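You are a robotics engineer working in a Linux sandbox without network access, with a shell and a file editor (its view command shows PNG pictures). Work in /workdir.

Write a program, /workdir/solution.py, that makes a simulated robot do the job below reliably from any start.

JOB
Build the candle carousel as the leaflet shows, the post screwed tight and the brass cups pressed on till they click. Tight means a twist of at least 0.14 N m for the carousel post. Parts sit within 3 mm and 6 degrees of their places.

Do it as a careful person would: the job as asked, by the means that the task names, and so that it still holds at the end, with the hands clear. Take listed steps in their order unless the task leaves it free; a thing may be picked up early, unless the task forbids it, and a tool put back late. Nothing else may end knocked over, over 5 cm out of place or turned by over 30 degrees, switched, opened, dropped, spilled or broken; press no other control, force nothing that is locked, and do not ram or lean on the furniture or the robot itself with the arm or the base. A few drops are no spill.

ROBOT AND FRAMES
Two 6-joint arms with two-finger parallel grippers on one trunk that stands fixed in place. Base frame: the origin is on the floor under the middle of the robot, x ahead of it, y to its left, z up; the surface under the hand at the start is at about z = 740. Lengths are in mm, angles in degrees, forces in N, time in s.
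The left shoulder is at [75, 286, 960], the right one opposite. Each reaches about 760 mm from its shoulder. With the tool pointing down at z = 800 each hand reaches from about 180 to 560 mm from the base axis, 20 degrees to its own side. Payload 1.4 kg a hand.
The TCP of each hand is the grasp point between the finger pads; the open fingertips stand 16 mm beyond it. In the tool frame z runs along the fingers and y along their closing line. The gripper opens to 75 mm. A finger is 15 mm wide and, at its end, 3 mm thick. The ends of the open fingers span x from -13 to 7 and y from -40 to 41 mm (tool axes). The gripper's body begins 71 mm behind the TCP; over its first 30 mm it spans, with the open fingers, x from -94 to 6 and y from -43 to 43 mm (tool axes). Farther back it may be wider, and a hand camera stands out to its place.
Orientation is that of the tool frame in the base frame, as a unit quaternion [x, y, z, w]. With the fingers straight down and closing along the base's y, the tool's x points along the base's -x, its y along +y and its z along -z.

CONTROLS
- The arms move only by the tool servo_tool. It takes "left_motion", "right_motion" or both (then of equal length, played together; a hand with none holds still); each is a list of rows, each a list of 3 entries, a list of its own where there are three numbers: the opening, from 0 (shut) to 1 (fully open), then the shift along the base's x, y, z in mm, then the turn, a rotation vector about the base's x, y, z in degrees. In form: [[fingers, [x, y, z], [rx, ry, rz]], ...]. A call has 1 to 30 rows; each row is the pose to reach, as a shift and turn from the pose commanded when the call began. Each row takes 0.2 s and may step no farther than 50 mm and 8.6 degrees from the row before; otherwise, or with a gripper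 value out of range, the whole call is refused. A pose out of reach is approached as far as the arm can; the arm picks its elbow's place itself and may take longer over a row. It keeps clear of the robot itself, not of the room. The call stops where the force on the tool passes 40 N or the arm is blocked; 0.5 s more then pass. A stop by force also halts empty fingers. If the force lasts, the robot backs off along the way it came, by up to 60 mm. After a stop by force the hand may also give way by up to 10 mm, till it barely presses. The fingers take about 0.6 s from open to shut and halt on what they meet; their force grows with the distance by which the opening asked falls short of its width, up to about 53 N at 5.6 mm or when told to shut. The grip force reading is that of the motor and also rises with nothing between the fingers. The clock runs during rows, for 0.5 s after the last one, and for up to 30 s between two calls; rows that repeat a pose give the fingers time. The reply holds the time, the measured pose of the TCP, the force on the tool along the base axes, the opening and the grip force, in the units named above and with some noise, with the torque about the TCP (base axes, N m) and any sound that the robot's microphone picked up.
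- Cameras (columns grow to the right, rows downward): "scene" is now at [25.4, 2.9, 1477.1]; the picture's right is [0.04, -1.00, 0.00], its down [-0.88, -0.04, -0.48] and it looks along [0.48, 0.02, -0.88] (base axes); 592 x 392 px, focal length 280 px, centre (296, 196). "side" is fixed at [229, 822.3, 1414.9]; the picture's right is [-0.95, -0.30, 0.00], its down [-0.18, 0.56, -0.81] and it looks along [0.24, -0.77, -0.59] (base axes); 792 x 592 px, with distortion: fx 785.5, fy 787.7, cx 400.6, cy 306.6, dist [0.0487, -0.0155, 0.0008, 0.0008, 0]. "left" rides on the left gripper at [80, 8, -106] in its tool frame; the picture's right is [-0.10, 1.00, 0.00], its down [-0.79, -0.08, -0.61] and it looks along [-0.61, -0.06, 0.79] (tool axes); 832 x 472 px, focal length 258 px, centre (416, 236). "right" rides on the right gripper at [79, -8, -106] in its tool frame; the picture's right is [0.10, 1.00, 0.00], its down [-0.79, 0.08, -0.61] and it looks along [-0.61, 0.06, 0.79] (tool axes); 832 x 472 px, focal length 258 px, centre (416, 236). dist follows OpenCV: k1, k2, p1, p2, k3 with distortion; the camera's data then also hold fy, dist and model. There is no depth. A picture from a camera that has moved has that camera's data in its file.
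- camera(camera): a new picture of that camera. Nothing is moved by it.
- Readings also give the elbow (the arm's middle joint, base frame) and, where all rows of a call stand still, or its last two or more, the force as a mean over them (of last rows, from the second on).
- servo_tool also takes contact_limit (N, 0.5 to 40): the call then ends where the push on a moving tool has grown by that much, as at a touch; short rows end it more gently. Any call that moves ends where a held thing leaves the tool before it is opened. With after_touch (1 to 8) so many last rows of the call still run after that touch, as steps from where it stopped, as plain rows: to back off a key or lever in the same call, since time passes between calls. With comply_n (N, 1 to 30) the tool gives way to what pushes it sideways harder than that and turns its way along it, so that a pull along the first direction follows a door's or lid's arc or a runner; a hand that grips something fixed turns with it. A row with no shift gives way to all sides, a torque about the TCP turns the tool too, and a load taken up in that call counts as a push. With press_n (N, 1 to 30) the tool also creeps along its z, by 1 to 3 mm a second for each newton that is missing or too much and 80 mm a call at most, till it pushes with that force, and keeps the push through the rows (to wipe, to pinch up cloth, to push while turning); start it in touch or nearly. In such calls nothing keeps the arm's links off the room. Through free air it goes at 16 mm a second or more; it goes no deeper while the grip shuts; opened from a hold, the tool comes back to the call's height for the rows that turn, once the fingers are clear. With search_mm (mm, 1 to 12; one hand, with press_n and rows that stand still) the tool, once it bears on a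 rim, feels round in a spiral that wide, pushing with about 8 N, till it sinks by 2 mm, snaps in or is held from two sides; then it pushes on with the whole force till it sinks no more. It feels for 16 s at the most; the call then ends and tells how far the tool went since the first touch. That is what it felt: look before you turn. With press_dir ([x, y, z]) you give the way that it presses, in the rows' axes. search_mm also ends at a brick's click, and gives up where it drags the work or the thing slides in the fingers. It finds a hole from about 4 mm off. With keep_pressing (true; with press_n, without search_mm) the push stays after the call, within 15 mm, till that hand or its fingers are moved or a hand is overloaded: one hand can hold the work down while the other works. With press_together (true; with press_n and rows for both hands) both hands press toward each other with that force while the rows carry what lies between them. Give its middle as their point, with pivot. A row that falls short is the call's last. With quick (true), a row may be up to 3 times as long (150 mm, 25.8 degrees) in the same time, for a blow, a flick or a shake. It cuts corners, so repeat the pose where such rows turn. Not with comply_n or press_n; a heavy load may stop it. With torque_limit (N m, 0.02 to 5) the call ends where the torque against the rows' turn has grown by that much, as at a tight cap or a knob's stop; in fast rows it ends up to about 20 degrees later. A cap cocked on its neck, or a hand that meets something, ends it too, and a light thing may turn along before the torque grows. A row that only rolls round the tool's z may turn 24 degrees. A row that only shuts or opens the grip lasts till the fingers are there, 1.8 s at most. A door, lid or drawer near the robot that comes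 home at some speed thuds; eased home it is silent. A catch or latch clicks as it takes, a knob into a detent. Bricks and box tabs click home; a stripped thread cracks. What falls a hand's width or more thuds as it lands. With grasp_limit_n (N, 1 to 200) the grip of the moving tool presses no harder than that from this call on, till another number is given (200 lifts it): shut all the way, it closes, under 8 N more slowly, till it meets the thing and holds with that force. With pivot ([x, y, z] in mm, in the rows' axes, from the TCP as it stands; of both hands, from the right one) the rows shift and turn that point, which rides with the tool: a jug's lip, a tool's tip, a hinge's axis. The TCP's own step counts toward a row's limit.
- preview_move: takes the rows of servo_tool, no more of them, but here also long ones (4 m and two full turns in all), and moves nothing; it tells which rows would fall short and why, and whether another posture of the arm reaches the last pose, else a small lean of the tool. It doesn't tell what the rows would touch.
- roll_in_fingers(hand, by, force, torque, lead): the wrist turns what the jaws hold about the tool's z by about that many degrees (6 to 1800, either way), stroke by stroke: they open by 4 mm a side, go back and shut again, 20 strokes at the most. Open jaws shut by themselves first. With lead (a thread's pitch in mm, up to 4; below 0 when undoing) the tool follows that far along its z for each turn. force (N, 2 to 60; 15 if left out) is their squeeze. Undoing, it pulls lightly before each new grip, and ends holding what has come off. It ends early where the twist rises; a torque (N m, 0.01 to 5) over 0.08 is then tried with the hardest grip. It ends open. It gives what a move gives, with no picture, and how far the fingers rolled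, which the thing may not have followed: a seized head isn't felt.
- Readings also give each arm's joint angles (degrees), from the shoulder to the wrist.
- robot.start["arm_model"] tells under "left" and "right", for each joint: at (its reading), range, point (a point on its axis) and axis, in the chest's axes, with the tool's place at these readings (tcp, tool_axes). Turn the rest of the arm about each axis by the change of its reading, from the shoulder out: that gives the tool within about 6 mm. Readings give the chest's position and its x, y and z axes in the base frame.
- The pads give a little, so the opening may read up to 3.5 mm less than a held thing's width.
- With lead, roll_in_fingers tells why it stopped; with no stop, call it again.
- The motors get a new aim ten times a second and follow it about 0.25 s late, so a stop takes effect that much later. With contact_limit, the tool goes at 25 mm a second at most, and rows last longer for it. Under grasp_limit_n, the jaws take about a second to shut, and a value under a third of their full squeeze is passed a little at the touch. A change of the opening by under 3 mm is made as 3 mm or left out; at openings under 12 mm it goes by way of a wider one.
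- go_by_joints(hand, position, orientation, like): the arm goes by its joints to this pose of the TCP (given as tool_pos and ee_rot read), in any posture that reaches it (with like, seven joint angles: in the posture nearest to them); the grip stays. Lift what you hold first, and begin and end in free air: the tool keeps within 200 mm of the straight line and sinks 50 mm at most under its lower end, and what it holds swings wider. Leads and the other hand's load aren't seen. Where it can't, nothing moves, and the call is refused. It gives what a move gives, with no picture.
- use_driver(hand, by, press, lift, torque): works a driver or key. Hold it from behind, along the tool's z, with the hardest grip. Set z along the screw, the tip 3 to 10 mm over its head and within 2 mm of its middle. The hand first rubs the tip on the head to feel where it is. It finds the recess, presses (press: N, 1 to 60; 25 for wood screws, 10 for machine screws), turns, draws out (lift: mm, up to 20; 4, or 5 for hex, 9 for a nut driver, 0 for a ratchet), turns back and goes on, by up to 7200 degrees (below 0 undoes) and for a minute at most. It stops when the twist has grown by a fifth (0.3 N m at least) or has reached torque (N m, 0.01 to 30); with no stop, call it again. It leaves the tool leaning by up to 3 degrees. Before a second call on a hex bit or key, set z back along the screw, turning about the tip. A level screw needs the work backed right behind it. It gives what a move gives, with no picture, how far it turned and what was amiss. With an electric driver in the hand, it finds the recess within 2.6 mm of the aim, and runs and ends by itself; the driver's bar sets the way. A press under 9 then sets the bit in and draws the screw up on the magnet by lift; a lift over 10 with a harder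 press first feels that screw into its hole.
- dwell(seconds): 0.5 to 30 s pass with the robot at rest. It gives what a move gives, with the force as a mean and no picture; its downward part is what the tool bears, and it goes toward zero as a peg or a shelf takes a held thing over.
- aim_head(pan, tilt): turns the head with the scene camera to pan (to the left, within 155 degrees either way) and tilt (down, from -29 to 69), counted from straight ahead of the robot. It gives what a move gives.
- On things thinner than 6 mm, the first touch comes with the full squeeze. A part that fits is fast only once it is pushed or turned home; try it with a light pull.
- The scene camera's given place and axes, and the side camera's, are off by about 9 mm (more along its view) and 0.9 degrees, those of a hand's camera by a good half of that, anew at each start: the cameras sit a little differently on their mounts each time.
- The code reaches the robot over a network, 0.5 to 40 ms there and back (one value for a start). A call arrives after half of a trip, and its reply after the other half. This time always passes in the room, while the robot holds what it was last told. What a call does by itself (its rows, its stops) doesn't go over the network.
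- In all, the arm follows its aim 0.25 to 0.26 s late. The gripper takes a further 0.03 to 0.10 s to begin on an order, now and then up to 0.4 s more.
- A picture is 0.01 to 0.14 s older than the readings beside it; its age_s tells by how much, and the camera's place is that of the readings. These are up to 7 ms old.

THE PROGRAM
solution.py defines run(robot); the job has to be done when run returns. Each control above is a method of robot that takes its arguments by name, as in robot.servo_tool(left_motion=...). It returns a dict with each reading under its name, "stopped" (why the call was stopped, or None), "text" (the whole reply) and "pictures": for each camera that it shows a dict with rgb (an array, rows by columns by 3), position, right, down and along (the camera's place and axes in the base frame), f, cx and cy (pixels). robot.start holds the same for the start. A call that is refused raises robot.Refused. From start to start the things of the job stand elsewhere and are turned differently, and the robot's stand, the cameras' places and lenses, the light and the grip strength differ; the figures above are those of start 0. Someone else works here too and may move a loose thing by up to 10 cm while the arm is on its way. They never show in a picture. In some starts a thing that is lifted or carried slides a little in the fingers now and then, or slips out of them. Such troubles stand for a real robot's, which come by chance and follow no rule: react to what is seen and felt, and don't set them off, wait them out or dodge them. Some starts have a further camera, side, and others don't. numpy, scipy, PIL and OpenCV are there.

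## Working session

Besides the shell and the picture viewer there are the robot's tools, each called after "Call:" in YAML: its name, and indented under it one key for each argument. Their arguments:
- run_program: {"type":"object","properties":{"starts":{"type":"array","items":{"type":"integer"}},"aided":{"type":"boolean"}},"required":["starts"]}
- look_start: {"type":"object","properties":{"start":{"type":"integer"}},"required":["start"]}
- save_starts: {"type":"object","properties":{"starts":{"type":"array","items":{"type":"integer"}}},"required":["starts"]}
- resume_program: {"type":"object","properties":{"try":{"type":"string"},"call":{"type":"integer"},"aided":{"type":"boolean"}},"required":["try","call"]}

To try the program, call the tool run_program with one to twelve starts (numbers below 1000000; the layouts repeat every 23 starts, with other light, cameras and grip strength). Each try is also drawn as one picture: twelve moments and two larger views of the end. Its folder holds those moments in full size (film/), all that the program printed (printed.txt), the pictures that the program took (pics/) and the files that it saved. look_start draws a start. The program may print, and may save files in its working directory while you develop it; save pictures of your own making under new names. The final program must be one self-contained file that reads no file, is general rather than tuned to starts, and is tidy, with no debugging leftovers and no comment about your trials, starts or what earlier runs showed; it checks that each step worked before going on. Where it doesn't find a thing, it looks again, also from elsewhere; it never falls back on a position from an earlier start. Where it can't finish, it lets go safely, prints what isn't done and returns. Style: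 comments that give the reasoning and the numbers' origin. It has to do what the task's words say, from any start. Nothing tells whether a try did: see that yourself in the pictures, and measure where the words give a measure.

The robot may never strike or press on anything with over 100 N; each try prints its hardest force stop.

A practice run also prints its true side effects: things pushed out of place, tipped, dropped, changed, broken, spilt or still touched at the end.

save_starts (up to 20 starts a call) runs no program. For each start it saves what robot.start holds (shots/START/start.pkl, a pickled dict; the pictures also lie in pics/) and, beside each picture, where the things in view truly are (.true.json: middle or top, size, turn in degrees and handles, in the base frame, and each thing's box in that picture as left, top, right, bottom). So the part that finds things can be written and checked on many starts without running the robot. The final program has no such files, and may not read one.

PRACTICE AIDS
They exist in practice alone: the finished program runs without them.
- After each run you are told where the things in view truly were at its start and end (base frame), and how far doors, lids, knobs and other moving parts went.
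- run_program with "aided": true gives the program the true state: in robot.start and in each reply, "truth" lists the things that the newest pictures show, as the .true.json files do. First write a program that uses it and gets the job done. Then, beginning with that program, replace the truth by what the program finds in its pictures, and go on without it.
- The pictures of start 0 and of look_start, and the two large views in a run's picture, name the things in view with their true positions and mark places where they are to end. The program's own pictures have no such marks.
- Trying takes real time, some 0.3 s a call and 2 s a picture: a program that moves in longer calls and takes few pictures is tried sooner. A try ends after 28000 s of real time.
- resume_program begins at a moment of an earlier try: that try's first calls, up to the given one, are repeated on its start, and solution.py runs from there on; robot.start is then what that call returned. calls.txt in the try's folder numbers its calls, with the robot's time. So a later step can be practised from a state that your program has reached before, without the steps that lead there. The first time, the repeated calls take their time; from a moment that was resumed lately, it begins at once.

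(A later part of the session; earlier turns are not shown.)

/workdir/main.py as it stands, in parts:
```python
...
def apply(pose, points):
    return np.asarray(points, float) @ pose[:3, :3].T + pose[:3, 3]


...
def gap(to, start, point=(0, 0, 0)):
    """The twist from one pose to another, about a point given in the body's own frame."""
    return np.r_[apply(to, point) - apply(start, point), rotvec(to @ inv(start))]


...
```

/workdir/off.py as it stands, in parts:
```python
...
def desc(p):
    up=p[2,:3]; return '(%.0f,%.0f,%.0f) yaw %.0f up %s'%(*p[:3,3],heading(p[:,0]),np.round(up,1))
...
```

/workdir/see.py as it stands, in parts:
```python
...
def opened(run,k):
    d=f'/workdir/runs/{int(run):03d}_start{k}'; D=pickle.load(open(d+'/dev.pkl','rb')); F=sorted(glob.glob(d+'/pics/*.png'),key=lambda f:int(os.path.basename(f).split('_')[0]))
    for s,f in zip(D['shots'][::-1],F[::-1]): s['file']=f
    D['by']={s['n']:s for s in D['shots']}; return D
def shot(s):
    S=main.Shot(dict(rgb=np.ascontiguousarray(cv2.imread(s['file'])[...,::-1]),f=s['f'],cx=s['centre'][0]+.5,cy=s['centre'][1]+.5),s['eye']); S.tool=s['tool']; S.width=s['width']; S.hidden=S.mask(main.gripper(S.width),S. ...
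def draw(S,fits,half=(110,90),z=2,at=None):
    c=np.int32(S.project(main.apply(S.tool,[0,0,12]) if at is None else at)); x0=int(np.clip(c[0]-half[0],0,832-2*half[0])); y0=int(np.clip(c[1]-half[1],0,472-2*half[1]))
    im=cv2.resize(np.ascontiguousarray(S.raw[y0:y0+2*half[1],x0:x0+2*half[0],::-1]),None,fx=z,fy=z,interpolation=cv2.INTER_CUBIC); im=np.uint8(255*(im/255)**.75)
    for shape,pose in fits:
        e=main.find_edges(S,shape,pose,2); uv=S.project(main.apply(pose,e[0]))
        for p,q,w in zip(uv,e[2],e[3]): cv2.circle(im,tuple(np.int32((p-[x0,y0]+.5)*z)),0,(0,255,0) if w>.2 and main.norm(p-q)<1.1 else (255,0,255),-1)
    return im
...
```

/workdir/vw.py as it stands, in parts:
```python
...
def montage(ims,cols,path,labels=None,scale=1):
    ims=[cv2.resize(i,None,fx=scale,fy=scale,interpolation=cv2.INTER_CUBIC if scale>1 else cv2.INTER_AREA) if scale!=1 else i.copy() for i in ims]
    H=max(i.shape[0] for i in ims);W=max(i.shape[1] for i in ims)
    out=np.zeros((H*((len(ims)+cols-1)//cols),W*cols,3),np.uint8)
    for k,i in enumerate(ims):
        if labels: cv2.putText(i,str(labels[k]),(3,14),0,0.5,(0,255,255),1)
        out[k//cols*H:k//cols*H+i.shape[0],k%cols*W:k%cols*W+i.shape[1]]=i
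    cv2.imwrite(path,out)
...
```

```bash
cd /workdir; export OMP_NUM_THREADS=1 OPENBLAS_NUM_THREADS=1; cat > fl.py <<'E'
"development only: python fl.py RUN START:N .. ; the last picture of the step that begins at call N, with its fits"
import sys,see,main,numpy as np,vw,cv2
from off import desc
ims=[];lab=[]
for a in sys.argv[2:]:
    k,n=a.split(':'); D=see.opened(sys.argv[1],k); n=int(n); nxt=min([m for m in D['marks'] if m>n]+[1e9])
    s=[s for s in D['shots'] if n<s['n']<=nxt and s['tag']!='pictures'][-1]; f=s['fits'][-1]; S=see.shot(s); f0=[g for g in s['fits'] if g['shape']==f['shape']][0]
    print(a,s['n'],s['tag'],f['shape'],'%.2f'%f['share'],desc(f0['prior']),main.gap(f['pose'],f0['prior']))
    ims.append(see.draw(S,[(getattr(main,f['shape']),f0['prior'])],(170,125),1.3,main.apply(f0['prior'],getattr(main,f['shape']).middle))); lab.append(a)
vw.montage(ims,3,'v/a.png',lab)
E
python fl.py 36 13:415 17:496 17:532 6:536 13:749 13:877 13:1023 13:1060 19:811
```

```text
13:415 420 take CUP 0.00 (473,-253,741) yaw 2 up [0. 0. 1.] [ 0.  0.  0. -0.  0.  0.]
17:496 501 take CUP 0.00 (654,-176,739) yaw -2 up [-0.  0.  1.] [ 0.  0.  0. -0. -0.  0.]
17:532 538 take CUP 0.29 (604,-118,739) yaw 1 up [-0.  0.  1.] [ 0.4 -0.3 -0.8  0.1  0.1 -0.4]
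6:536 542 take VANE 0.34 (351,172,751) yaw 89 up [-0.1 -0.7  0.7] [ 0.9 -3.2 -2.3  2.5 -2.3  0.4]
13:749 756 take VANE 0.64 (396,-309,751) yaw -130 up [-0.1 -0.6  0.8] [ 2.  -0.5  3.6 10.4 11.5  0.8]
13:877 880 take VANE 0.84 (566,163,766) yaw 88 up [-0.1 -0.   1. ] [-9.8 10.4 -3.2  3.7  6.3  0.5]
13:1023 1029 take VANE 0.04 (558,169,763) yaw 89 up [-0.   0.1  1. ] [-0.3  0.1 -0.4  0.4 -0.9 -0.3]
13:1060 1066 take VANE 0.00 (550,177,763) yaw 90 up [-0.  0.  1.] [ 0. -0.  0.  0. -0.  0.]
19:811 814 take VANE 0.60 (385,-264,752) yaw -123 up [-0.2 -0.5  0.8] [ 8.5 -6.4 -0.   4.5 10.7 -3.7]
```

View /workdir/v/a.png

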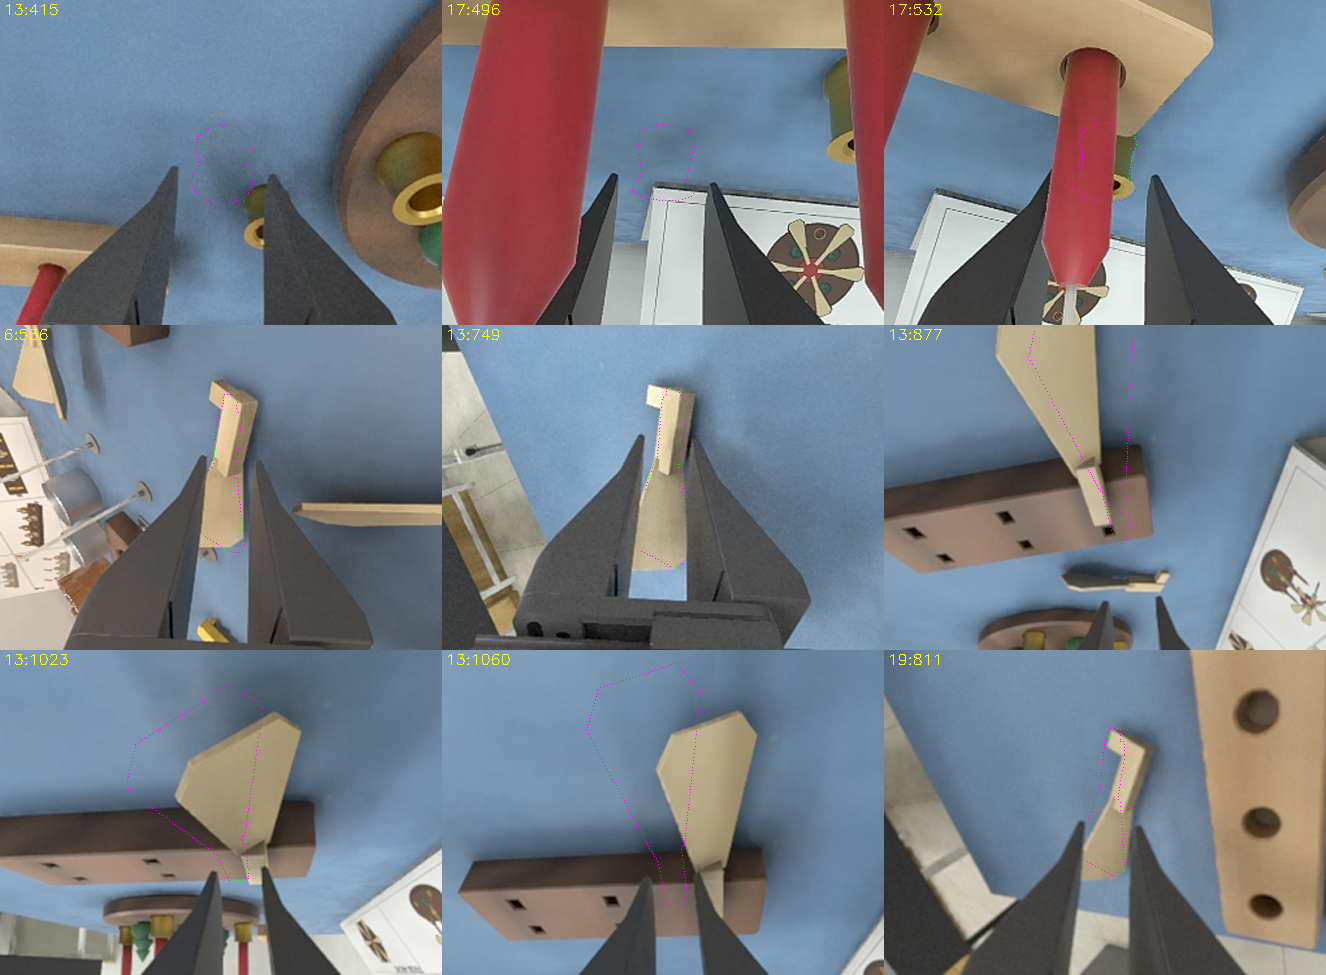

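```bash
cd /workdir; export OMP_NUM_THREADS=1 OPENBLAS_NUM_THREADS=1; cat > t.py <<'E'
from off import *
import see,sys
for a in sys.argv[2:]:
    k,n=a.split(':'); D=see.opened(sys.argv[1],k); n=int(n); nxt=min([m for m in D['marks'] if m>n]+[1e9]); L={x[0]:x[3] for x in D['log']}
    for s in D['shots']:
        if n<s['n']<=nxt and s['tag']=='take':
            r=[L[m] for m in range(s['n'],s['n']-3,-1) if 'left_tool_pos' in L[m]][0]; q=np.array(r[s['arm']+'_joint angles'])
            print(a,s['n'],np.int32(q[[0,1,3,4,5,6]]),*['%.2f/%d %s'%(f['share'],f['count'],np.int32(np.round(gap(f['pose'],f['prior'])))) for f in s['fits']],desc(s['fits'][-1]['pose']))
E
python t.py 36 13:877 13:1023 13:1060 13:1128 6:536 13:749 19:811
```

```text
13:877 880 [  7  68  29  79  59 -84] 0.05/147 [ 1 -1  1 -1  1  1] 0.84/145 [-1 -2 -3  4  6  1] (557,174,763) yaw 89 up [-0.   0.1  1. ]
13:1023 1026 [  4  67  30  80  49 -86] 0.45/129 [-4  2 -1  1 -3  0] 0.89/119 [ 1  2 -2  2  4  4] (558,169,763) yaw 89 up [-0.   0.1  1. ]
13:1023 1029 [  4  75  30  77  50 -87] 0.04/166 [ 0  0  0  0 -1  0] (558,169,762) yaw 89 up [-0.   0.1  1. ]
13:1060 1063 [ 11  66  27  82  70 -80] 0.15/141 [ 6 -2  2 -2  0  6] 0.95/129 [ 1  5 -4  3  6  1] (550,177,763) yaw 90 up [-0.  0.  1.]
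13:1060 1066 [ 11  71  32  77  73 -80] 0.00/186 [0 0 0 0 0 0] (550,177,763) yaw 90 up [-0.  0.  1.]
13:1128 1130 [  8  69  31  78  60 -84] 0.97/164 [ 4 -1 -1  2  1  1] (568,162,764) yaw 90 up [-0.  0.  1.]
13:1128 1133 [  8  74  27  76  61 -82] 0.97/177 [ 1 -2 -1  0  0  0] (570,160,763) yaw 89 up [-0.  0.  1.]
6:536 539 [ 71  55  62  39 112 -39] 0.23/97 [-5 -4 -4  4 -3  1] 0.62/93 [-1 -4 -1  3 -9  1] (351,172,751) yaw 89 up [-0.1 -0.7  0.7]
6:536 542 [ 73  63  62  27 123 -34] 0.34/95 [ 1 -3 -2  2 -2  0] (352,169,749) yaw 89 up [-0.1 -0.7  0.7]
13:749 753 [-20  51  74  84  74  94] 0.22/89 [ 1  1 -2  1  5  1] 0.62/91 [ 2 -6 -1  2  5 -7] (396,-309,751) yaw -130 up [-0.1 -0.6  0.8]
13:749 756 [-22  56  83  75  72  99] 0.64/84 [ 2  0  4 10 11  1] (398,-310,755) yaw -131 up [-0.1 -0.8  0.6]
19:811 814 [ -7  53  73  86  86 103] 0.14/90 [ 1 -2  1  3  0 -1] 0.60/83 [ 0 -3  0  5 11 -4] (393,-271,752) yaw -128 up [-0.1 -0.7  0.7]
```

```bash
cd /workdir; ls; wc -l src/*.py; cat build.py; cat dev.py
```

```text
__pycache__
build.py
cap.txt
col.py
cs.py
cz.py
dev.py
dz.py
dz2.py
dz3.py
e.py
ed.py
exp1.py
exp2.py
exp3.py
exp4.py
exp5.py
f3.py
f4.py
f5.py
f6.py
f7.py
fing.py
fit0.py
fit1.py
fit2.py
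fl.py
fm.py
fr.py
geo.py
geo1.py
geo2.py
geo3.py
geo4.py
geo5.py
geo6.py
hv.py
hy.py
hy2.py
jl.py
k1.py
k2.py
kin0.py
lg.py
lg2.py
main.py
mon.txt
nr.py
o1.txt
o2.txt
o5.py
off.py
pf.py
pics
pr.py
prof.out
rec.py
resume.txt
rp.py
runs
see.py
shots
solution.py
src
start0
stub.py
sv.py
t.py
t2.py
t3.py
t4.py
tg.py
tr.sh
trk.py
truth.py
ts.py
v
vp.py
vw.py
   103 src/a_frames.py
   149 src/b_shapes.py
   258 src/c_vision.py
   248 src/d_arm.py
   109 src/e_calibrate.py
   157 src/f_parts.py
   160 src/g_world.py
   273 src/h_plan.py
   221 src/i_bench.py
   222 src/j_handle.py
   268 src/k_job.py
  2168 total
import glob,sys
src=''.join(open(f).read() for f in sorted(glob.glob('/workdir/src/*.py')))
open('/workdir/main.py','w').write(src)
"development only: recording, checkpoints, overlays"
import pickle,os,sys,time,numpy as np,cv2,main
np.set_printoptions(precision=1,suppress=True,linewidth=190)
class Rec:
    def __init__(s,robot,n=0): s.r=robot; s.start=robot.start; s.Refused=robot.Refused; s.n=n; s.log=[]; s.shots=[]; s.marks={}
    def __getattr__(s,name):
        if name.startswith('_'): raise AttributeError(name)
        def call(**k):
            r=getattr(s.r,name)(**k); s.n+=1; s.log.append((s.n,name,k,{a:b for a,b in r.items() if a!='pictures'})); return r
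        return call
R=None
def install(robot,n=0):
    global R; R=Rec(robot,n); look=main.Arm.look; init=main.Fit.__init__
    def look2(a):
        s=look(a); s.rec=dict(n=R.n,arm=a.name,eye=s.eye,tool=s.tool,width=s.width,f=s.f,centre=s.centre,fits=[],tag=sys._getframe(1).f_code.co_name); R.shots.append(s.rec); return s
    def init2(f,shots,shape,prior,*a,**k):
        init(f,shots,shape,prior,*a,**k)
        if len(shots)==1 and hasattr(shots[0],'rec') and shots[0].rec['tag']!='pictures':
            name=[n for n,v in vars(main).items() if isinstance(v,main.Shape) and v.pieces is getattr(shape,'first',shape).pieces and v.mouths is getattr(shape,'first',shape).mouths]; shots[0].rec['fits'].append(dict(shape=name[0] if name else '?',pose=f.pose,prior=prior,share=f.share,count=f.count,doubt=f.doubt))
    main.Arm.look=look2; main.Fit.__init__=init2; return R
class P(pickle.Pickler):
    def persistent_id(s,o):
        if isinstance(o,Rec): return ('robot',)
        if R and o is R.Refused: return ('none',)
        if isinstance(o,main.Kind): return ('kind',o.name)
        if isinstance(o,main.Shape): return ('shape',[n for n,v in vars(main).items() if v is o][0])
        if isinstance(o,main.Shot): return ('none',)
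class U(pickle.Unpickler):
    def persistent_load(s,p): return R if p[0]=='robot' else main.KINDS[p[1]] if p[0]=='kind' else getattr(main,p[1]) if p[0]=='shape' else None
def mark(job,label=''):
    for a in job.arms: a.reply={k:v for k,v in a.reply.items() if k!='pictures'}
    with open(f'ck_{R.n}.pkl','wb') as f: P(f).dump(job)
    R.marks[R.n]=label
def load(path):
    j=U(open(path,'rb')).load(); j.__dict__.setdefault('last',None); j.__dict__.setdefault('slid',False); j.__dict__.setdefault('fallen',set()); j.refused=R.Refused if R else None
    for p in j.parts:
        if len(p.failures)!=2*len(main.GRASPS[p.kind.name]): p.failures=np.zeros(2*len(main.GRASPS[p.kind.name]))
    c=j.clutter; tall=c[c[:,2]>740+86]; pts=np.vstack([main.apply(p.pose,p.shape.skin) for p in j.parts if p.kind.name in('vane','candle') and not p.seat]+[np.zeros((1,3))])
    bad=tall[main.cKDTree(pts[:,:2]).query(tall[:,:2])[0]<20]
    if len(bad) and int(path.split('runs/')[1][:3])<36: j.clutter=c[~((main.cKDTree(bad[:,:2]).query(c[:,:2])[0]<1)&(c[:,2]>741))]
    return j
def save(): pickle.dump(dict(log=R.log,shots=R.shots,marks=R.marks),open('dev.pkl','wb'))
def begin(robot,cls):
    "a fresh job, or the checkpoint named in /workdir/resume.txt if this is a resumed try"
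    if robot.start.get('clock',0)>0 or 'left_tool_pos' not in robot.start:
        def off(line):
            d,n=line.split(); j=load(f'/workdir/runs/{d}/ck_{n}.pkl'); S=robot.start
            if 'left_tool_pos' in S: return sum(main.norm(a.reading[:3,3]-S[a.name+'_tool_pos']) for a in j.arms)
            return min(main.norm((a.reading@a.given_mount)[:3,3]-S['pictures'][a.name]['position']) for a in j.arms if a.name in S['pictures'])
        d,n=min(open('/workdir/resume.txt').read().strip().split('\n'),key=off).split()
        install(robot,int(n)); job=load(f'/workdir/runs/{d}/ck_{n}.pkl'); job.__class__=cls; print('resumed',d,n); return job,True
    return cls(install(robot)),False
def trace(*a):
    with open('trace.txt','a') as f: print(*a,file=f)
class Stop(Exception): pass
class J(main.Builder):
  def miss(s,leg):
    m=super().miss(leg); t='%.1f,%.1f,%.1f'%tuple(m[:3]); s.tr.append(t+"'"*(sys._getframe(1).f_code.co_name=='observe')); return m
  def slide_in(s,*a):
    s.tr.append('['); r=super().slide_in(*a); s.tr.append(']'); return r
  def next_kind(s):
    n=super().next_kind()
    if os.path.exists('/workdir/only.txt'):
      held=[a.load.kind.name for a in s.arms if a.load]; n=next(iter(held+[k for k in open('/workdir/only.txt').read().split() if len(s.built(k))<main.KINDS[k].count]),None)
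    return n
  def press(s,leg,*a):
    n=R.n; r=super().press(leg,*a); s.tr+=['P%d%s%d'%(R.n-n,' ' if r else '! ',leg.arm.force[2])]*(R.n>n); return r
  def check(s,shot,part):
    p=part.pose
    try: return super().check(shot,part)
    finally: f=shot.rec['fits'][-1]; s.tr.append('chk %s %.2f%s'%(main.gap(f['pose'],f['prior'])[2:5],f['share'],'' if part.seat else ' LOOSE'))
  def turn_rotor(s,a):
    h=s.built('hub')[0]; p=h.pose; r=super().turn_rotor(a); s.tr.append('turn %d %s got %.0f'%(a,r,main.gap(h.pose,p)[5])); return r
  def retreat(s):
    if not getattr(s,'skip',0): super().retreat()
  def look_again(s,r):
    if r>int(open('/workdir/cap.txt').read()): mark(s); raise Stop
    if not s.__dict__.pop('skip',0): super().look_again(r)
  def take(s,leg):
    try: super().take(leg)
    finally: s.tr.append('w%.1f'%leg.arm.width)
  def step(s):
    mark(s)
    if os.path.exists('/workdir/stop.txt'): raise Stop
    s.tr=[]; s.t0=time.time(); n=R.n
    try: super().step()
    except Exception as t: s.tr.append('TROUBLE %s'%t); raise
    finally: trace(n,*s.tr)
  def carry(s,leg):
    s.tr+=[leg.part.kind.name,leg.arm.name[0],leg.choice%len(main.GRASPS[leg.part.kind.name]),'%s%.1f %.0fs'%('=' if leg.seat else '>',leg.cost,time.time()-s.t0)]; super().carry(leg)
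  def screw(s,post):
    b=s.base; super().screw(post); s.tr+=['screw',main.gap(s.base,b)[[0,1,5]]]
  def take_stock(s,shots):
    super().take_stock(shots); trace(R.n,'stock',s.base[:2,3],*['%s%d'%(n[:2],len(s.loose(n))) for n in main.KINDS],[(p.kind.name,round(main.tilt(p.pose))) for p in s.parts if p.kind.round and main.tilt(p.pose)>10])
def go(robot,until=None):
    import traceback
    job,resumed=begin(robot,J)
    try:
        job.skip=resumed; job.build(); mark(job); job.stand_back(); print('built',[len(job.built(k)) for k in main.KINDS])
    except Stop: print('stopped',[len(job.built(k)) for k in main.KINDS])
    except Exception: print(traceback.format_exc()[-700:])
    finally: save()
```

```bash
cd /workdir; cat src/a_frames.py src/b_shapes.py src/c_vision.py
```

```text
"""Builds the candle carousel in the leaflet's order: post, trees, cups, candles, hub, vanes.

The motors' readings miss the true hand by degrees, so everything rests on the hand cameras:
the arms are first calibrated on the carousel's base, every part is found by fitting its shape
to pictures, and each part is steered onto its seat with both of them in one picture.
Lengths are in mm, angles in degrees, and a pose is a 4 x 4 matrix.
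"""
import copy
import itertools
from functools import cache, cached_property

import cv2
import numpy as np
from scipy import ndimage
from scipy.optimize import least_squares
from scipy.spatial import ConvexHull, cKDTree
from scipy.spatial.transform import Rotation


class Trouble(Exception):
    """One attempt at a step went wrong; the caller may look again and retry."""


# ---------------------------------------------------------------------------------------------
# Poses
# ---------------------------------------------------------------------------------------------

X, Y, Z = np.eye(3)
TABLE = 740.0


def norm(v):
    return np.linalg.norm(v, axis=-1)


def unit(v):
    return v / np.maximum(norm(v), 1e-9)[..., None]


def wrap(angle, period=360.0):
    return (angle + period / 2) % period - period / 2


def ramp(x, zero, one):
    return np.clip((x - zero) / (one - zero), 0, 1)


def shift(v):
    pose = np.eye(4)
    pose[:3, 3] = v
    return pose


def turn(rotvec, about=(0, 0, 0)):
    pose = np.eye(4)
    pose[:3, :3] = cv2.Rodrigues(np.radians(np.asarray(rotvec, float)))[0]
    pose[:3, 3] = about - pose[:3, :3] @ about
    return pose


def twist(step, about):
    """A turn by step[3:] about a point, then a shift by step[:3]."""
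    return shift(step[:3]) @ turn(step[3:], about)


def inv(pose):
    return np.linalg.inv(pose)


def apply(pose, points):
    return np.asarray(points, float) @ pose[:3, :3].T + pose[:3, 3]


def rotvec(pose):
    return Rotation.from_matrix(pose[..., :3, :3]).as_rotvec(degrees=True)


def gap(to, start, point=(0, 0, 0)):
    """The twist from one pose to another, about a point given in the body's own frame."""
    return np.r_[apply(to, point) - apply(start, point), rotvec(to @ inv(start))]


def heading(v):
    return np.degrees(np.arctan2(v[1], v[0]))


def angle_between(a, b):
    return np.degrees(np.arctan2(norm(np.cross(a, b)), np.dot(a, b)))


def tilt(pose):
    return angle_between(pose[:3, 2], Z)


def swing(a, b):
    """The shortest rotation vector that takes direction a to direction b."""
    return unit(np.cross(a, b)) * angle_between(a, b)


def tool_pose(position, yaw=0.0, pitch=0.0, roll=0.0):
    """Fingers down, the camera looking along yaw; pitch leans the fingertips that way."""
    return (shift(position) @ turn(yaw * Z) @ turn(roll * X) @ turn(-pitch * Y)
            @ np.diag([-1.0, 1, -1, 1]))


# ---------------------------------------------------------------------------------------------
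# Shapes. All sizes were measured in close pictures. A round part's origin is the middle of its
# underside, with z along its axis.
# ---------------------------------------------------------------------------------------------

def circle(radius, height, count=32, centre=(0, 0)):
    a = np.radians(np.arange(count) * 360 / count)
    return np.c_[centre[0] + radius * np.cos(a), centre[1] + radius * np.sin(a),
                 np.full(count, float(height))]


def lathe(*profile, count=32, centre=(0, 0)):
    """A convex turned piece, from (radius, height) pairs."""
    return np.vstack([circle(r, z, count, centre) for r, z in profile])


def box(xs, ys, zs):
    return np.array(list(itertools.product(xs, ys, zs)), float)


def polar(radius, angle):
    return radius * np.array([np.cos(np.radians(angle)), np.sin(np.radians(angle))])


class Shape:
    """A union of convex pieces in one colour, perhaps with dark holes that open upwards.

    A `tip` is a thin piece in another colour: it is not looked for, but it is in the way.
    """

    def __init__(self, colour, pieces, mouths=None, tip=np.zeros((0, 3))):
        self.colour, self.pieces, self.mouths, self.tip = colour, pieces, mouths, tip
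        self.corners = np.vstack(pieces)
        self.middle = (self.corners.min(0) + self.corners.max(0)) / 2
        self.above, self.within = -np.inf, np.inf  # edges count above this z and within this x

    def sunk(self, depth, within=np.inf):
        """The same shape with its foot that deep in a hole, where no camera sees it."""
        shape = copy.copy(self)
        shape.above, shape.within = self.corners[:, 2].min() + depth, within
        return shape

    @cached_property
    def planes(self):
        return [np.unique(ConvexHull(piece).equations.round(4), axis=0) for piece in self.pieces]

    def distance(self, points):
        """From each point to the shape (a little short near corners); negative inside."""
        return np.min([(points @ p[:, :3].T + p[:, 3]).max(1) for p in self.planes], axis=0)

    def scatter(self, nearest, farthest, count):
        """Evenly spread points whose distance from the shape lies in a range."""
        points = np.random.default_rng(0).uniform(self.corners.min(0) - farthest,
                                                  self.corners.max(0) + farthest, (40000, 3))
        distance = self.distance(points)
        points = points[(distance > nearest) & (distance < farthest)]
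        chosen, apart = [], np.full(len(points), np.inf)
        for _ in range(count):
            chosen.append(points[apart.argmax()])
            apart = np.minimum(apart, norm(points - chosen[-1]))
        return np.array(chosen)

    @cached_property
    def core(self):
        return self.scatter(-99, -0.8, 60)

    @cached_property
    def halo(self):
        return self.scatter(4, 8, 80)

    @cached_property
    def skin(self):
        """Points about 4 mm apart on the surface, for checking clearance."""
        area = sum(ConvexHull(piece).area for piece in self.pieces)
        return np.vstack([self.tip, self.scatter(-1.5, 0.3, min(int(area / 16), 2500))])


class Group:
    """Shapes that move as one body: the first in its own frame, the others at poses on it."""

    def __init__(self, shape, others):
        self.middle, self.first, self.others = shape.middle, shape, others


def round_mouths(radius, height, centres, count=24):
    return (np.vstack([circle(radius, height, count, c) for c in centres]),
            np.vstack([circle(1, 0, count) for _ in centres]))


def slot_mouths(x0, x1, y, height, poses):
    t, one = np.linspace(0.15, 0.85, 5), np.ones(5)
    points = np.vstack([np.c_[x0 + (x1 - x0) * t, s * y * one, height * one] for s in (-1, 1)]
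                       + [np.c_[x * one, y * (2 * t - 1), height * one] for x in (x0, x1)])
    outward = np.repeat([-Y, Y, -X, X], 5, axis=0)
    return (np.vstack([apply(pose, points) for pose in poses]),
            np.vstack([outward @ pose[:3, :3].T for pose in poses]))


def bevelled(xs, ys, zs, bevel=0.6):
    inner = [np.add(span, (bevel, -bevel)) for span in (xs, ys, zs)]
    return np.vstack([box(xs, *inner[1:]), box(inner[0], ys, inner[2]), box(*inner[:2], zs)])


def fingers(width):
    """Both fingers in the tool frame. A station is z, near x, far x and thickness."""
    stations = [(16, 6.5, -3.9, 2.8), (12, 5.6, -7.9, 3.4), (0, 6.8, -18.2, 5.4),
                (-12, 6.8, -25.4, 7.8), (-30, 6.8, -33.3, 15.4), (-55, 6.8, -52, 25.8)]
    pieces = []
    for side in (-1, 1):
        rings = [np.array([[near, 0, z], [far, 0, z], [near, t, z], [far, min(t, 3 + t / 5), z]])
                 * [1, side, 1] + side * width / 2 * Y for z, near, far, t in stations]
        pieces += [np.vstack(rings[a:b]) for a, b in ((0, 3), (2, 4), (3, 5), (4, 6))]
    return Shape("dark", pieces)


def gripper(width):
    """All of the hand that its own camera sees: fingers, their sliders and the body."""
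    slider = width / 2 + 28
    return Shape("dark", fingers(width).pieces + [box((-70, 8), (-slider, slider), (-72, -55)),
                                                  box((-94, 10), (-50, 50), (-125, -62))])


HOLES = [polar(54, 45 + 90 * k) for k in range(4)]
PINS = [polar(78, 90 * k) for k in range(4)]
BASE = Shape("brown", [lathe((98, 0), (100, 2.2), (100, 17), (97, 20), count=96)],
             round_mouths(8.4, 19, HOLES))
PIN = Shape("brass", [lathe((3.9, 0), (3.9, 4), (3.1, 6.1), count=16)])
POST = Shape("beech", [lathe((13, 0), (14, 1), (14, 31), (9, 39)), lathe((9, 39), (7.9, 113.5)),
                       lathe((7.9, 113.5), (10.9, 120.5), (10.9, 123.5))],
             tip=lathe((6, 125), (3, 131), (3, 138), (3, 145), count=4))
TREE = Shape("green", [lathe((7, 0), (8, 1), (8, 8.5)),
                       lathe((14.3, 8.5), (14.3, 15.7), (9.3, 25.7)),
                       lathe((11.7, 25.7), (11.7, 30.6), (5.9, 38.1)),
                       lathe((8.1, 38.1), (8.1, 39.6), (0.8, 54.2))])
CUP = Shape("brass", [lathe((11.7, 0), (12.4, 0.7), (12.4, 2.6), (10.8, 9)),
                      lathe((10.8, 9), (9.6, 20.7)), lathe((9.6, 20.7), (12.7, 23.4), (12.7, 24.4))])
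CANDLE = Shape("red", [lathe((6.3, 0), (7, 0.7), (7, 59.5), (2.6, 69.5))],
               tip=lathe((1, 78), count=2))
SLOTS = [turn(60 * k * Z) for k in range(6)]
HUB = Shape("red", [lathe((16, 0), (28, 5), (28, 30.3), (27.3, 31), count=64)],
            slot_mouths(14.8, 24.15, 3.15, 29.9, SLOTS))
# A vane's origin is where the tenon leaves the bar; x runs out to the blade, the tenon along -z.
VANE = Shape("birch", [
    bevelled((-5.5, 34.3), (-5, 5), (0, 12)),
    np.vstack([box((-4.5, 4.5), (-3, 3), (1, -12)), box((-3.5, 3.5), (-2, 2), (-13,))]),
    apply(shift(6 * Z) @ turn(30 * X), np.vstack([
        box((x,), (-half, half), (-1.2, 1.2)) for x, half in ((28, 7), (85.6, 19), (94.5, 12))]))])


# ---------------------------------------------------------------------------------------------
# Pictures
# ---------------------------------------------------------------------------------------------

TABLE_RGB = np.float32([95, 122, 150])  # every picture is balanced so that the table has this


def sample(image, uv):
    uv = np.asarray(uv, np.float32)
    return cv2.remap(image, uv[..., 0], uv[..., 1], cv2.INTER_LINEAR,
                     borderMode=cv2.BORDER_REPLICATE)


class Shot:
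    """A hand camera's picture, with the true pose of the camera as far as it is known."""

    def __init__(self, picture, eye):
        self.raw, self.eye = picture["rgb"], eye
        self.f = picture["f"]
        self.centre = np.array([picture["cx"], picture["cy"]]) - 0.5
        self.hidden = np.zeros(self.raw.shape[:2], np.uint8)  # 1 where the gripper is
        self.maps = {}

    @cached_property
    def gain(self):
        some = self.raw[::4, ::4].reshape(-1, 3).astype(np.float32)
        blue = some[(some[:, 2] > 1.35 * some[:, 0]) & (some[:, 2] > 1.1 * some[:, 1])
                    & (some[:, 2] > 80)]
        return TABLE_RGB / np.median(blue, axis=0) if len(blue) > 300 else np.float32(1)

    @cached_property
    def logs(self):
        """log(R/G), log(G/B), which shade hardly changes, and the log of the brightness."""
        r, g, b = cv2.split(np.log(cv2.GaussianBlur(self.raw * self.gain, (0, 0), 0.6) + 4))
        return np.float16([r - g, g - b, np.maximum(np.maximum(r, g), b) - np.log(154)])

    def colour(self, name, uv=None):
        """How well each pixel, or each of the points uv, has a material's colour: 0 to 1."""
        if name not in self.maps:  # kept as bytes, since a survey holds two dozen pictures
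            self.maps[name] = np.uint8(255 * COLOURS[name](*np.float32(self.logs)) + 0.5)
        return (self.maps[name] if uv is None else sample(self.maps[name], uv)) / np.float32(255)

    def project(self, points):
        p = (np.asarray(points, float) - self.eye[:3, 3]) @ self.eye[:3, :3]
        return p[..., :2] / np.maximum(p[..., 2:], 1.0) * self.f + self.centre

    def sees(self, uv):
        rows, columns = self.hidden.shape
        inside = (uv > 3).all(-1) & (uv[..., 0] < columns - 4) & (uv[..., 1] < rows - 4)
        return inside & (sample(self.hidden, uv[None])[0] == 0)

    def flat(self, image, height, origin, size, cell):
        """The picture laid onto a level plane; the result's rows run along x."""
        grid = np.array([[0, cell, origin[0]], [cell, 0, origin[1]], [0, 0, height], [0, 0, 1]])
        lens = np.array([[self.f, 0, self.centre[0]], [0, self.f, self.centre[1]], [0, 0, 1]])
        to_picture = lens @ inv(self.eye)[:3] @ grid
        flat = cv2.warpPerspective(np.asarray(image, np.float32), to_picture, (size[1], size[0]),
                                   flags=cv2.INTER_LINEAR | cv2.WARP_INVERSE_MAP)
        depth = (to_picture[2, 0] * np.arange(size[1]) + to_picture[2, 2]
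                 + to_picture[2, 1] * np.arange(size[0])[:, None])
        flat[depth < 20] = 0
        return flat

    def hulls(self, shape, pose):
        return [cv2.convexHull(self.project(apply(pose, piece)).astype(np.float32))[:, 0]
                for piece in shape.pieces]

    def mask(self, shape, pose, grow=0):
        mask = np.zeros(self.hidden.shape, np.uint8)
        for hull in self.hulls(shape, pose):
            cv2.fillConvexPoly(mask, np.int32(np.clip(hull, -3000, 3000) * 8), 1, shift=3)
        return cv2.dilate(mask, np.ones((2 * grow + 1,) * 2, np.uint8)) if grow else mask


def hue(u, v):
    return np.degrees(np.arctan2(u, v))


# u = log(R/G), v = log(G/B), w = log brightness, as Shot.logs gives them. Typical (u, v), read
# off balanced pictures: table (-.25, -.21), base (.37, .28), post (.27, .40), vane (.11, .30),
# brass (.2, 1), red (1, 0), tree (-.6, .4), fingers and paper (0, 0).
COLOURS = {
    "table": lambda u, v, w: ramp(-u - v, 0.1, 0.3) * ramp(-v, 0.0, 0.1),
    "green": lambda u, v, w: ramp(np.minimum(-u, v + 0.1), 0.08, 0.25),
    "red": lambda u, v, w: ramp(u - 1.2 * np.maximum(v, 0), 0.28, 0.5),
    "brown": lambda u, v, w: (ramp(u + v, 0.1, 0.35) * ramp(hue(u, v), 36, 44)
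                              * ramp(hue(u, v), 85, 72)),
    "beech": lambda u, v, w: (ramp(u + v, 0.3, 0.48) * ramp(hue(u, v), 45, 39)
                              * ramp(hue(u, v), 20, 27) * ramp(v, 0.85, 0.65)),
    "birch": lambda u, v, w: (ramp(u + v, 0.12, 0.24) * ramp(hue(u, v), 38, 30)
                              * ramp(hue(u, v), -10, 5) * ramp(v, 0.7, 0.55)),
    "brass": lambda u, v, w: ramp(v - 0.8 * np.abs(u) + 0.18 * ramp(w, -0.5, -0.7), 0.25, 0.45),
    "dark": lambda u, v, w: ramp(w, -0.35, -0.7) * ramp(np.hypot(u, v), 0.26, 0.14),
    "metal": lambda u, v, w: ramp(w, -0.7, -0.35) * ramp(np.hypot(u, v), 0.26, 0.14),
    "shade": lambda u, v, w: ramp(w, 0.5, -3.0),
    # When edges are sought, some other colours count half: a tree is nearly black in the hand's
    # shadow, and the hub's glow reddens a vane.
    "green edge": lambda u, v, w: np.maximum(COLOURS["green"](u, v, w), ramp(w, -1.0, -1.7) / 2),
    "birch edge": lambda u, v, w: (COLOURS["birch"](u, v, w) + ramp(u + v, 0.12, 0.24)
                                   * ramp(hue(u, v), 68, 58) * ramp(hue(u, v), -10, 5)) / 2,
}
SHADE_CONTRAST = 5.6  # makes a hole of half the brightness count as a full change of colour


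def silhouette(shot, shape, pose, spacing=2.5):
    """Points on the outline of a union of convex pieces, and its outward normals there."""
    rings = []
    for piece in shape.pieces:
        uv = shot.project(apply(pose, piece))
        order = cv2.convexHull(uv.astype(np.float32), returnPoints=False)[:, 0]
        corners = uv[order]
        sides = np.roll(corners, -1, axis=0) - corners
        rings.append((piece[order], corners, unit(sides[:, ::-1] * [1, -1]), norm(sides)))
    points, normals = [], []
    for own, (piece, corners, outward, lengths) in enumerate(rings):
        ends = np.r_[0, np.cumsum(lengths)]
        along = np.arange(0.3, ends[-1], max(spacing, ends[-1] / 200))
        k = np.searchsorted(ends, along) - 1
        share = ((along - ends[k]) / lengths[k])[:, None]
        on = piece[k] * (1 - share) + np.roll(piece, -1, axis=0)[k] * share
        beside = shot.project(apply(pose, on)) + 0.8 * outward[k]
        free = np.ones(len(k), bool)
        for other, (_, corners2, outward2, _) in enumerate(rings):
            if other != own:
                free &= (beside @ outward2.T - (corners2 * outward2).sum(1)).max(1) > 0
        points.append(on[free])
        normals.append(outward[k][free])
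    return np.vstack(points), np.vstack(normals)


def mouth_edges(shot, shape, pose):
    """Points round the mouths of holes that face the camera, with normals out of the hole."""
    points, outward = shape.mouths
    world = apply(pose, points)
    facing = unit(shot.eye[:3, 3] - world) @ pose[:3, 2] > 0.25
    along = shot.project(apply(pose, points + 0.1 * np.cross(Z, outward))) - shot.project(world)
    return points[facing], unit(along[:, ::-1] * [-1, 1])[facing]


def seek(shot, uv, normals, colour, reach):
    """Along each normal, the place where a colour ends: offsets in pixels, and weights.

    The colour map only picks the edge. Its exact place is where the picture itself changes
    fastest, which does not depend on thresholds.
    """
    steps = np.arange(-reach - 3, reach + 3.1, 0.5)
    lines = uv[:, None] + steps[:, None] * normals[:, None]
    beside = 0.8 * normals[:, None, ::-1] * [1, -1]
    strips = [lines - beside, lines, lines + beside]
    rgb = np.mean([sample(shot.raw, strip) for strip in strips], axis=0) * shot.gain
    amount = np.mean([shot.colour(colour, strip) for strip in strips], axis=0)
    amount *= SHADE_CONTRAST if colour == "shade" else 1
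    change = norm(ndimage.gaussian_filter1d(rgb, 1.3, axis=1, order=1)) * 2
    fall = ndimage.correlate1d(amount, np.array([1, 1, 1, 1, .5, 0, -.5, -1, -1, -1, -1]) / 4.5,
                               axis=1)
    peak = (change >= np.roll(change, 1, 1)) & (change > np.roll(change, -1, 1))
    merit = (np.clip(fall, 0, 1) * change / (change + 12) * peak * (np.abs(steps) <= reach)
             * np.exp(-0.5 * (steps / reach) ** 2))
    k, rows = np.clip(merit.argmax(1), 1, len(steps) - 2), np.arange(len(uv))
    before, at, after = change[rows, k - 1], change[rows, k], change[rows, k + 1]
    offset = steps[k] + 0.25 * (before - after) / np.minimum(before - 2 * at + after, -1e-6)
    weight = ramp(fall[rows, k], 0.1, 0.4) * ramp(at, 2.5, 10) * (merit[rows, k] > 0)
    return np.where(weight > 0, offset, 0), weight


def find_edges(shot, shape, pose, reach, covered=None):
    """A shape's edges in a picture: (points on the shape, normals, pixels found, weights)."""
    if isinstance(shape, Group):
        covered = np.zeros(shot.hidden.shape, np.uint8) if covered is None else covered.copy()
        found = []
        for member, at in sorted(shape.others, key=lambda other: norm(
                apply(pose @ other[1], other[0].middle) - shot.eye[:3, 3])):
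            points, *rest = find_edges(shot, member, pose @ at, reach, covered)
            found.append((apply(at, points), *rest))
            covered |= shot.mask(member, pose @ at, 1)
        found.append(find_edges(shot, shape.first, pose, reach, covered))
        return [np.concatenate(column) for column in zip(*found)]
    edge = shape.colour + " edge"
    sets = [(*silhouette(shot, shape, pose), edge if edge in COLOURS else shape.colour)]
    if shape.mouths is not None:
        sets.append((*mouth_edges(shot, shape, pose), "shade"))
    found = [(np.zeros((0, 3)), np.zeros((0, 2)), np.zeros((0, 2)), np.zeros(0))]
    for points, normals, colour in sets:
        if not len(points):
            continue
        uv = shot.project(apply(pose, points))
        seen = shot.sees(uv) & (points[:, 2] > shape.above) & (points[:, 0] < shape.within)
        if covered is not None:
            seen &= sample(covered, uv[None])[0] == 0
        if seen.any():
            offset, weight = seek(shot, uv[seen], normals[seen], colour, reach)
            found.append((points[seen], normals[seen],
                          uv[seen] + offset[:, None] * normals[seen], weight))
    return [np.concatenate(column) for column in zip(*found)]


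def edge_equations(shot, pose, edges, about):
    """How far the edges miss (pixels), and how a twist of the shape about a point changes it."""
    points, normals, pixels, _ = edges
    world = apply(pose, points)
    p = (world - shot.eye[:3, 3]) @ shot.eye[:3, :3]
    slope = np.c_[normals, -(normals * p[:, :2]).sum(1) / p[:, 2]] * shot.f / p[:, 2:]
    slope = slope @ shot.eye[:3, :3].T
    miss = ((shot.project(world) - pixels) * normals).sum(1)
    return miss, np.c_[slope, np.radians(np.cross(world - about, slope))]


EDGE_NOISE = 0.7  # pixels; twice the scatter of one point, since neighbours err alike


class Fit:
    """A shape's pose in one or more pictures, found by pulling its edges onto theirs.

    `spread` tells how far the pose may be from `prior` (one sigma: three shifts of the shape's
    middle and three turns, along `axes`). `share` is the part of the edges in view that lie
    where they should, which tells whether the thing is there at all.
    """

    def __init__(self, shots, shape, prior, spread, reaches=(8, 5, 3, 2, 2), start=None,
                 axes=np.eye(3), covered=None):
        stiffness = np.kron(np.eye(2), axes[:3, :3]) / np.asarray(spread, float)
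        stiffness = stiffness @ stiffness.T
        covered = covered or [None] * len(shots)
        pose = prior if start is None else start
        for reach in reaches:
            self.edges = [find_edges(s, shape, pose, reach, c) for s, c in zip(shots, covered)]
            strength = np.concatenate([e[3] for e in self.edges])
            for width in (reach / 2, reach / 3, reach / 4):
                about = apply(pose, shape.middle)
                miss, slope = map(np.concatenate, zip(*(
                    edge_equations(s, pose, e, about) for s, e in zip(shots, self.edges))))
                weight = strength / (1 + (miss / width) ** 2) ** 2 / EDGE_NOISE ** 2
                self.information = slope.T * weight @ slope
                step = np.linalg.solve(
                    self.information + stiffness,
                    stiffness @ gap(prior, pose, shape.middle) - slope.T @ (weight * miss))
                pose = twist(step, about) @ pose
        self.pose = pose
        self.count = len(miss)
        self.share = ((np.abs(miss) < 1.1) & (strength > 0.2)).sum() / max(len(miss), 20)
        self.doubt = np.sqrt(np.diag(inv(self.information + stiffness)))


def best_turn(shots, shape, pose, period):
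    """The pose turned about its own axis so that its holes lie on the darkest places."""
    points, outward = shape.mouths

    def darkness(turned):
        total = 0.0
        for shot in shots:
            inner, outer = (shot.project(apply(turned, points + k * outward)) for k in (-2.5, 3))
            contrast = np.diff(shot.colour("shade", np.array([outer, inner])), axis=0)[0]
            total += np.clip(SHADE_CONTRAST * contrast, -1, 1) @ (shot.sees(inner) & shot.sees(outer))
        return total

    return max((pose @ turn(a * Z) for a in np.arange(-period / 2, period / 2, 2)), key=darkness)
```

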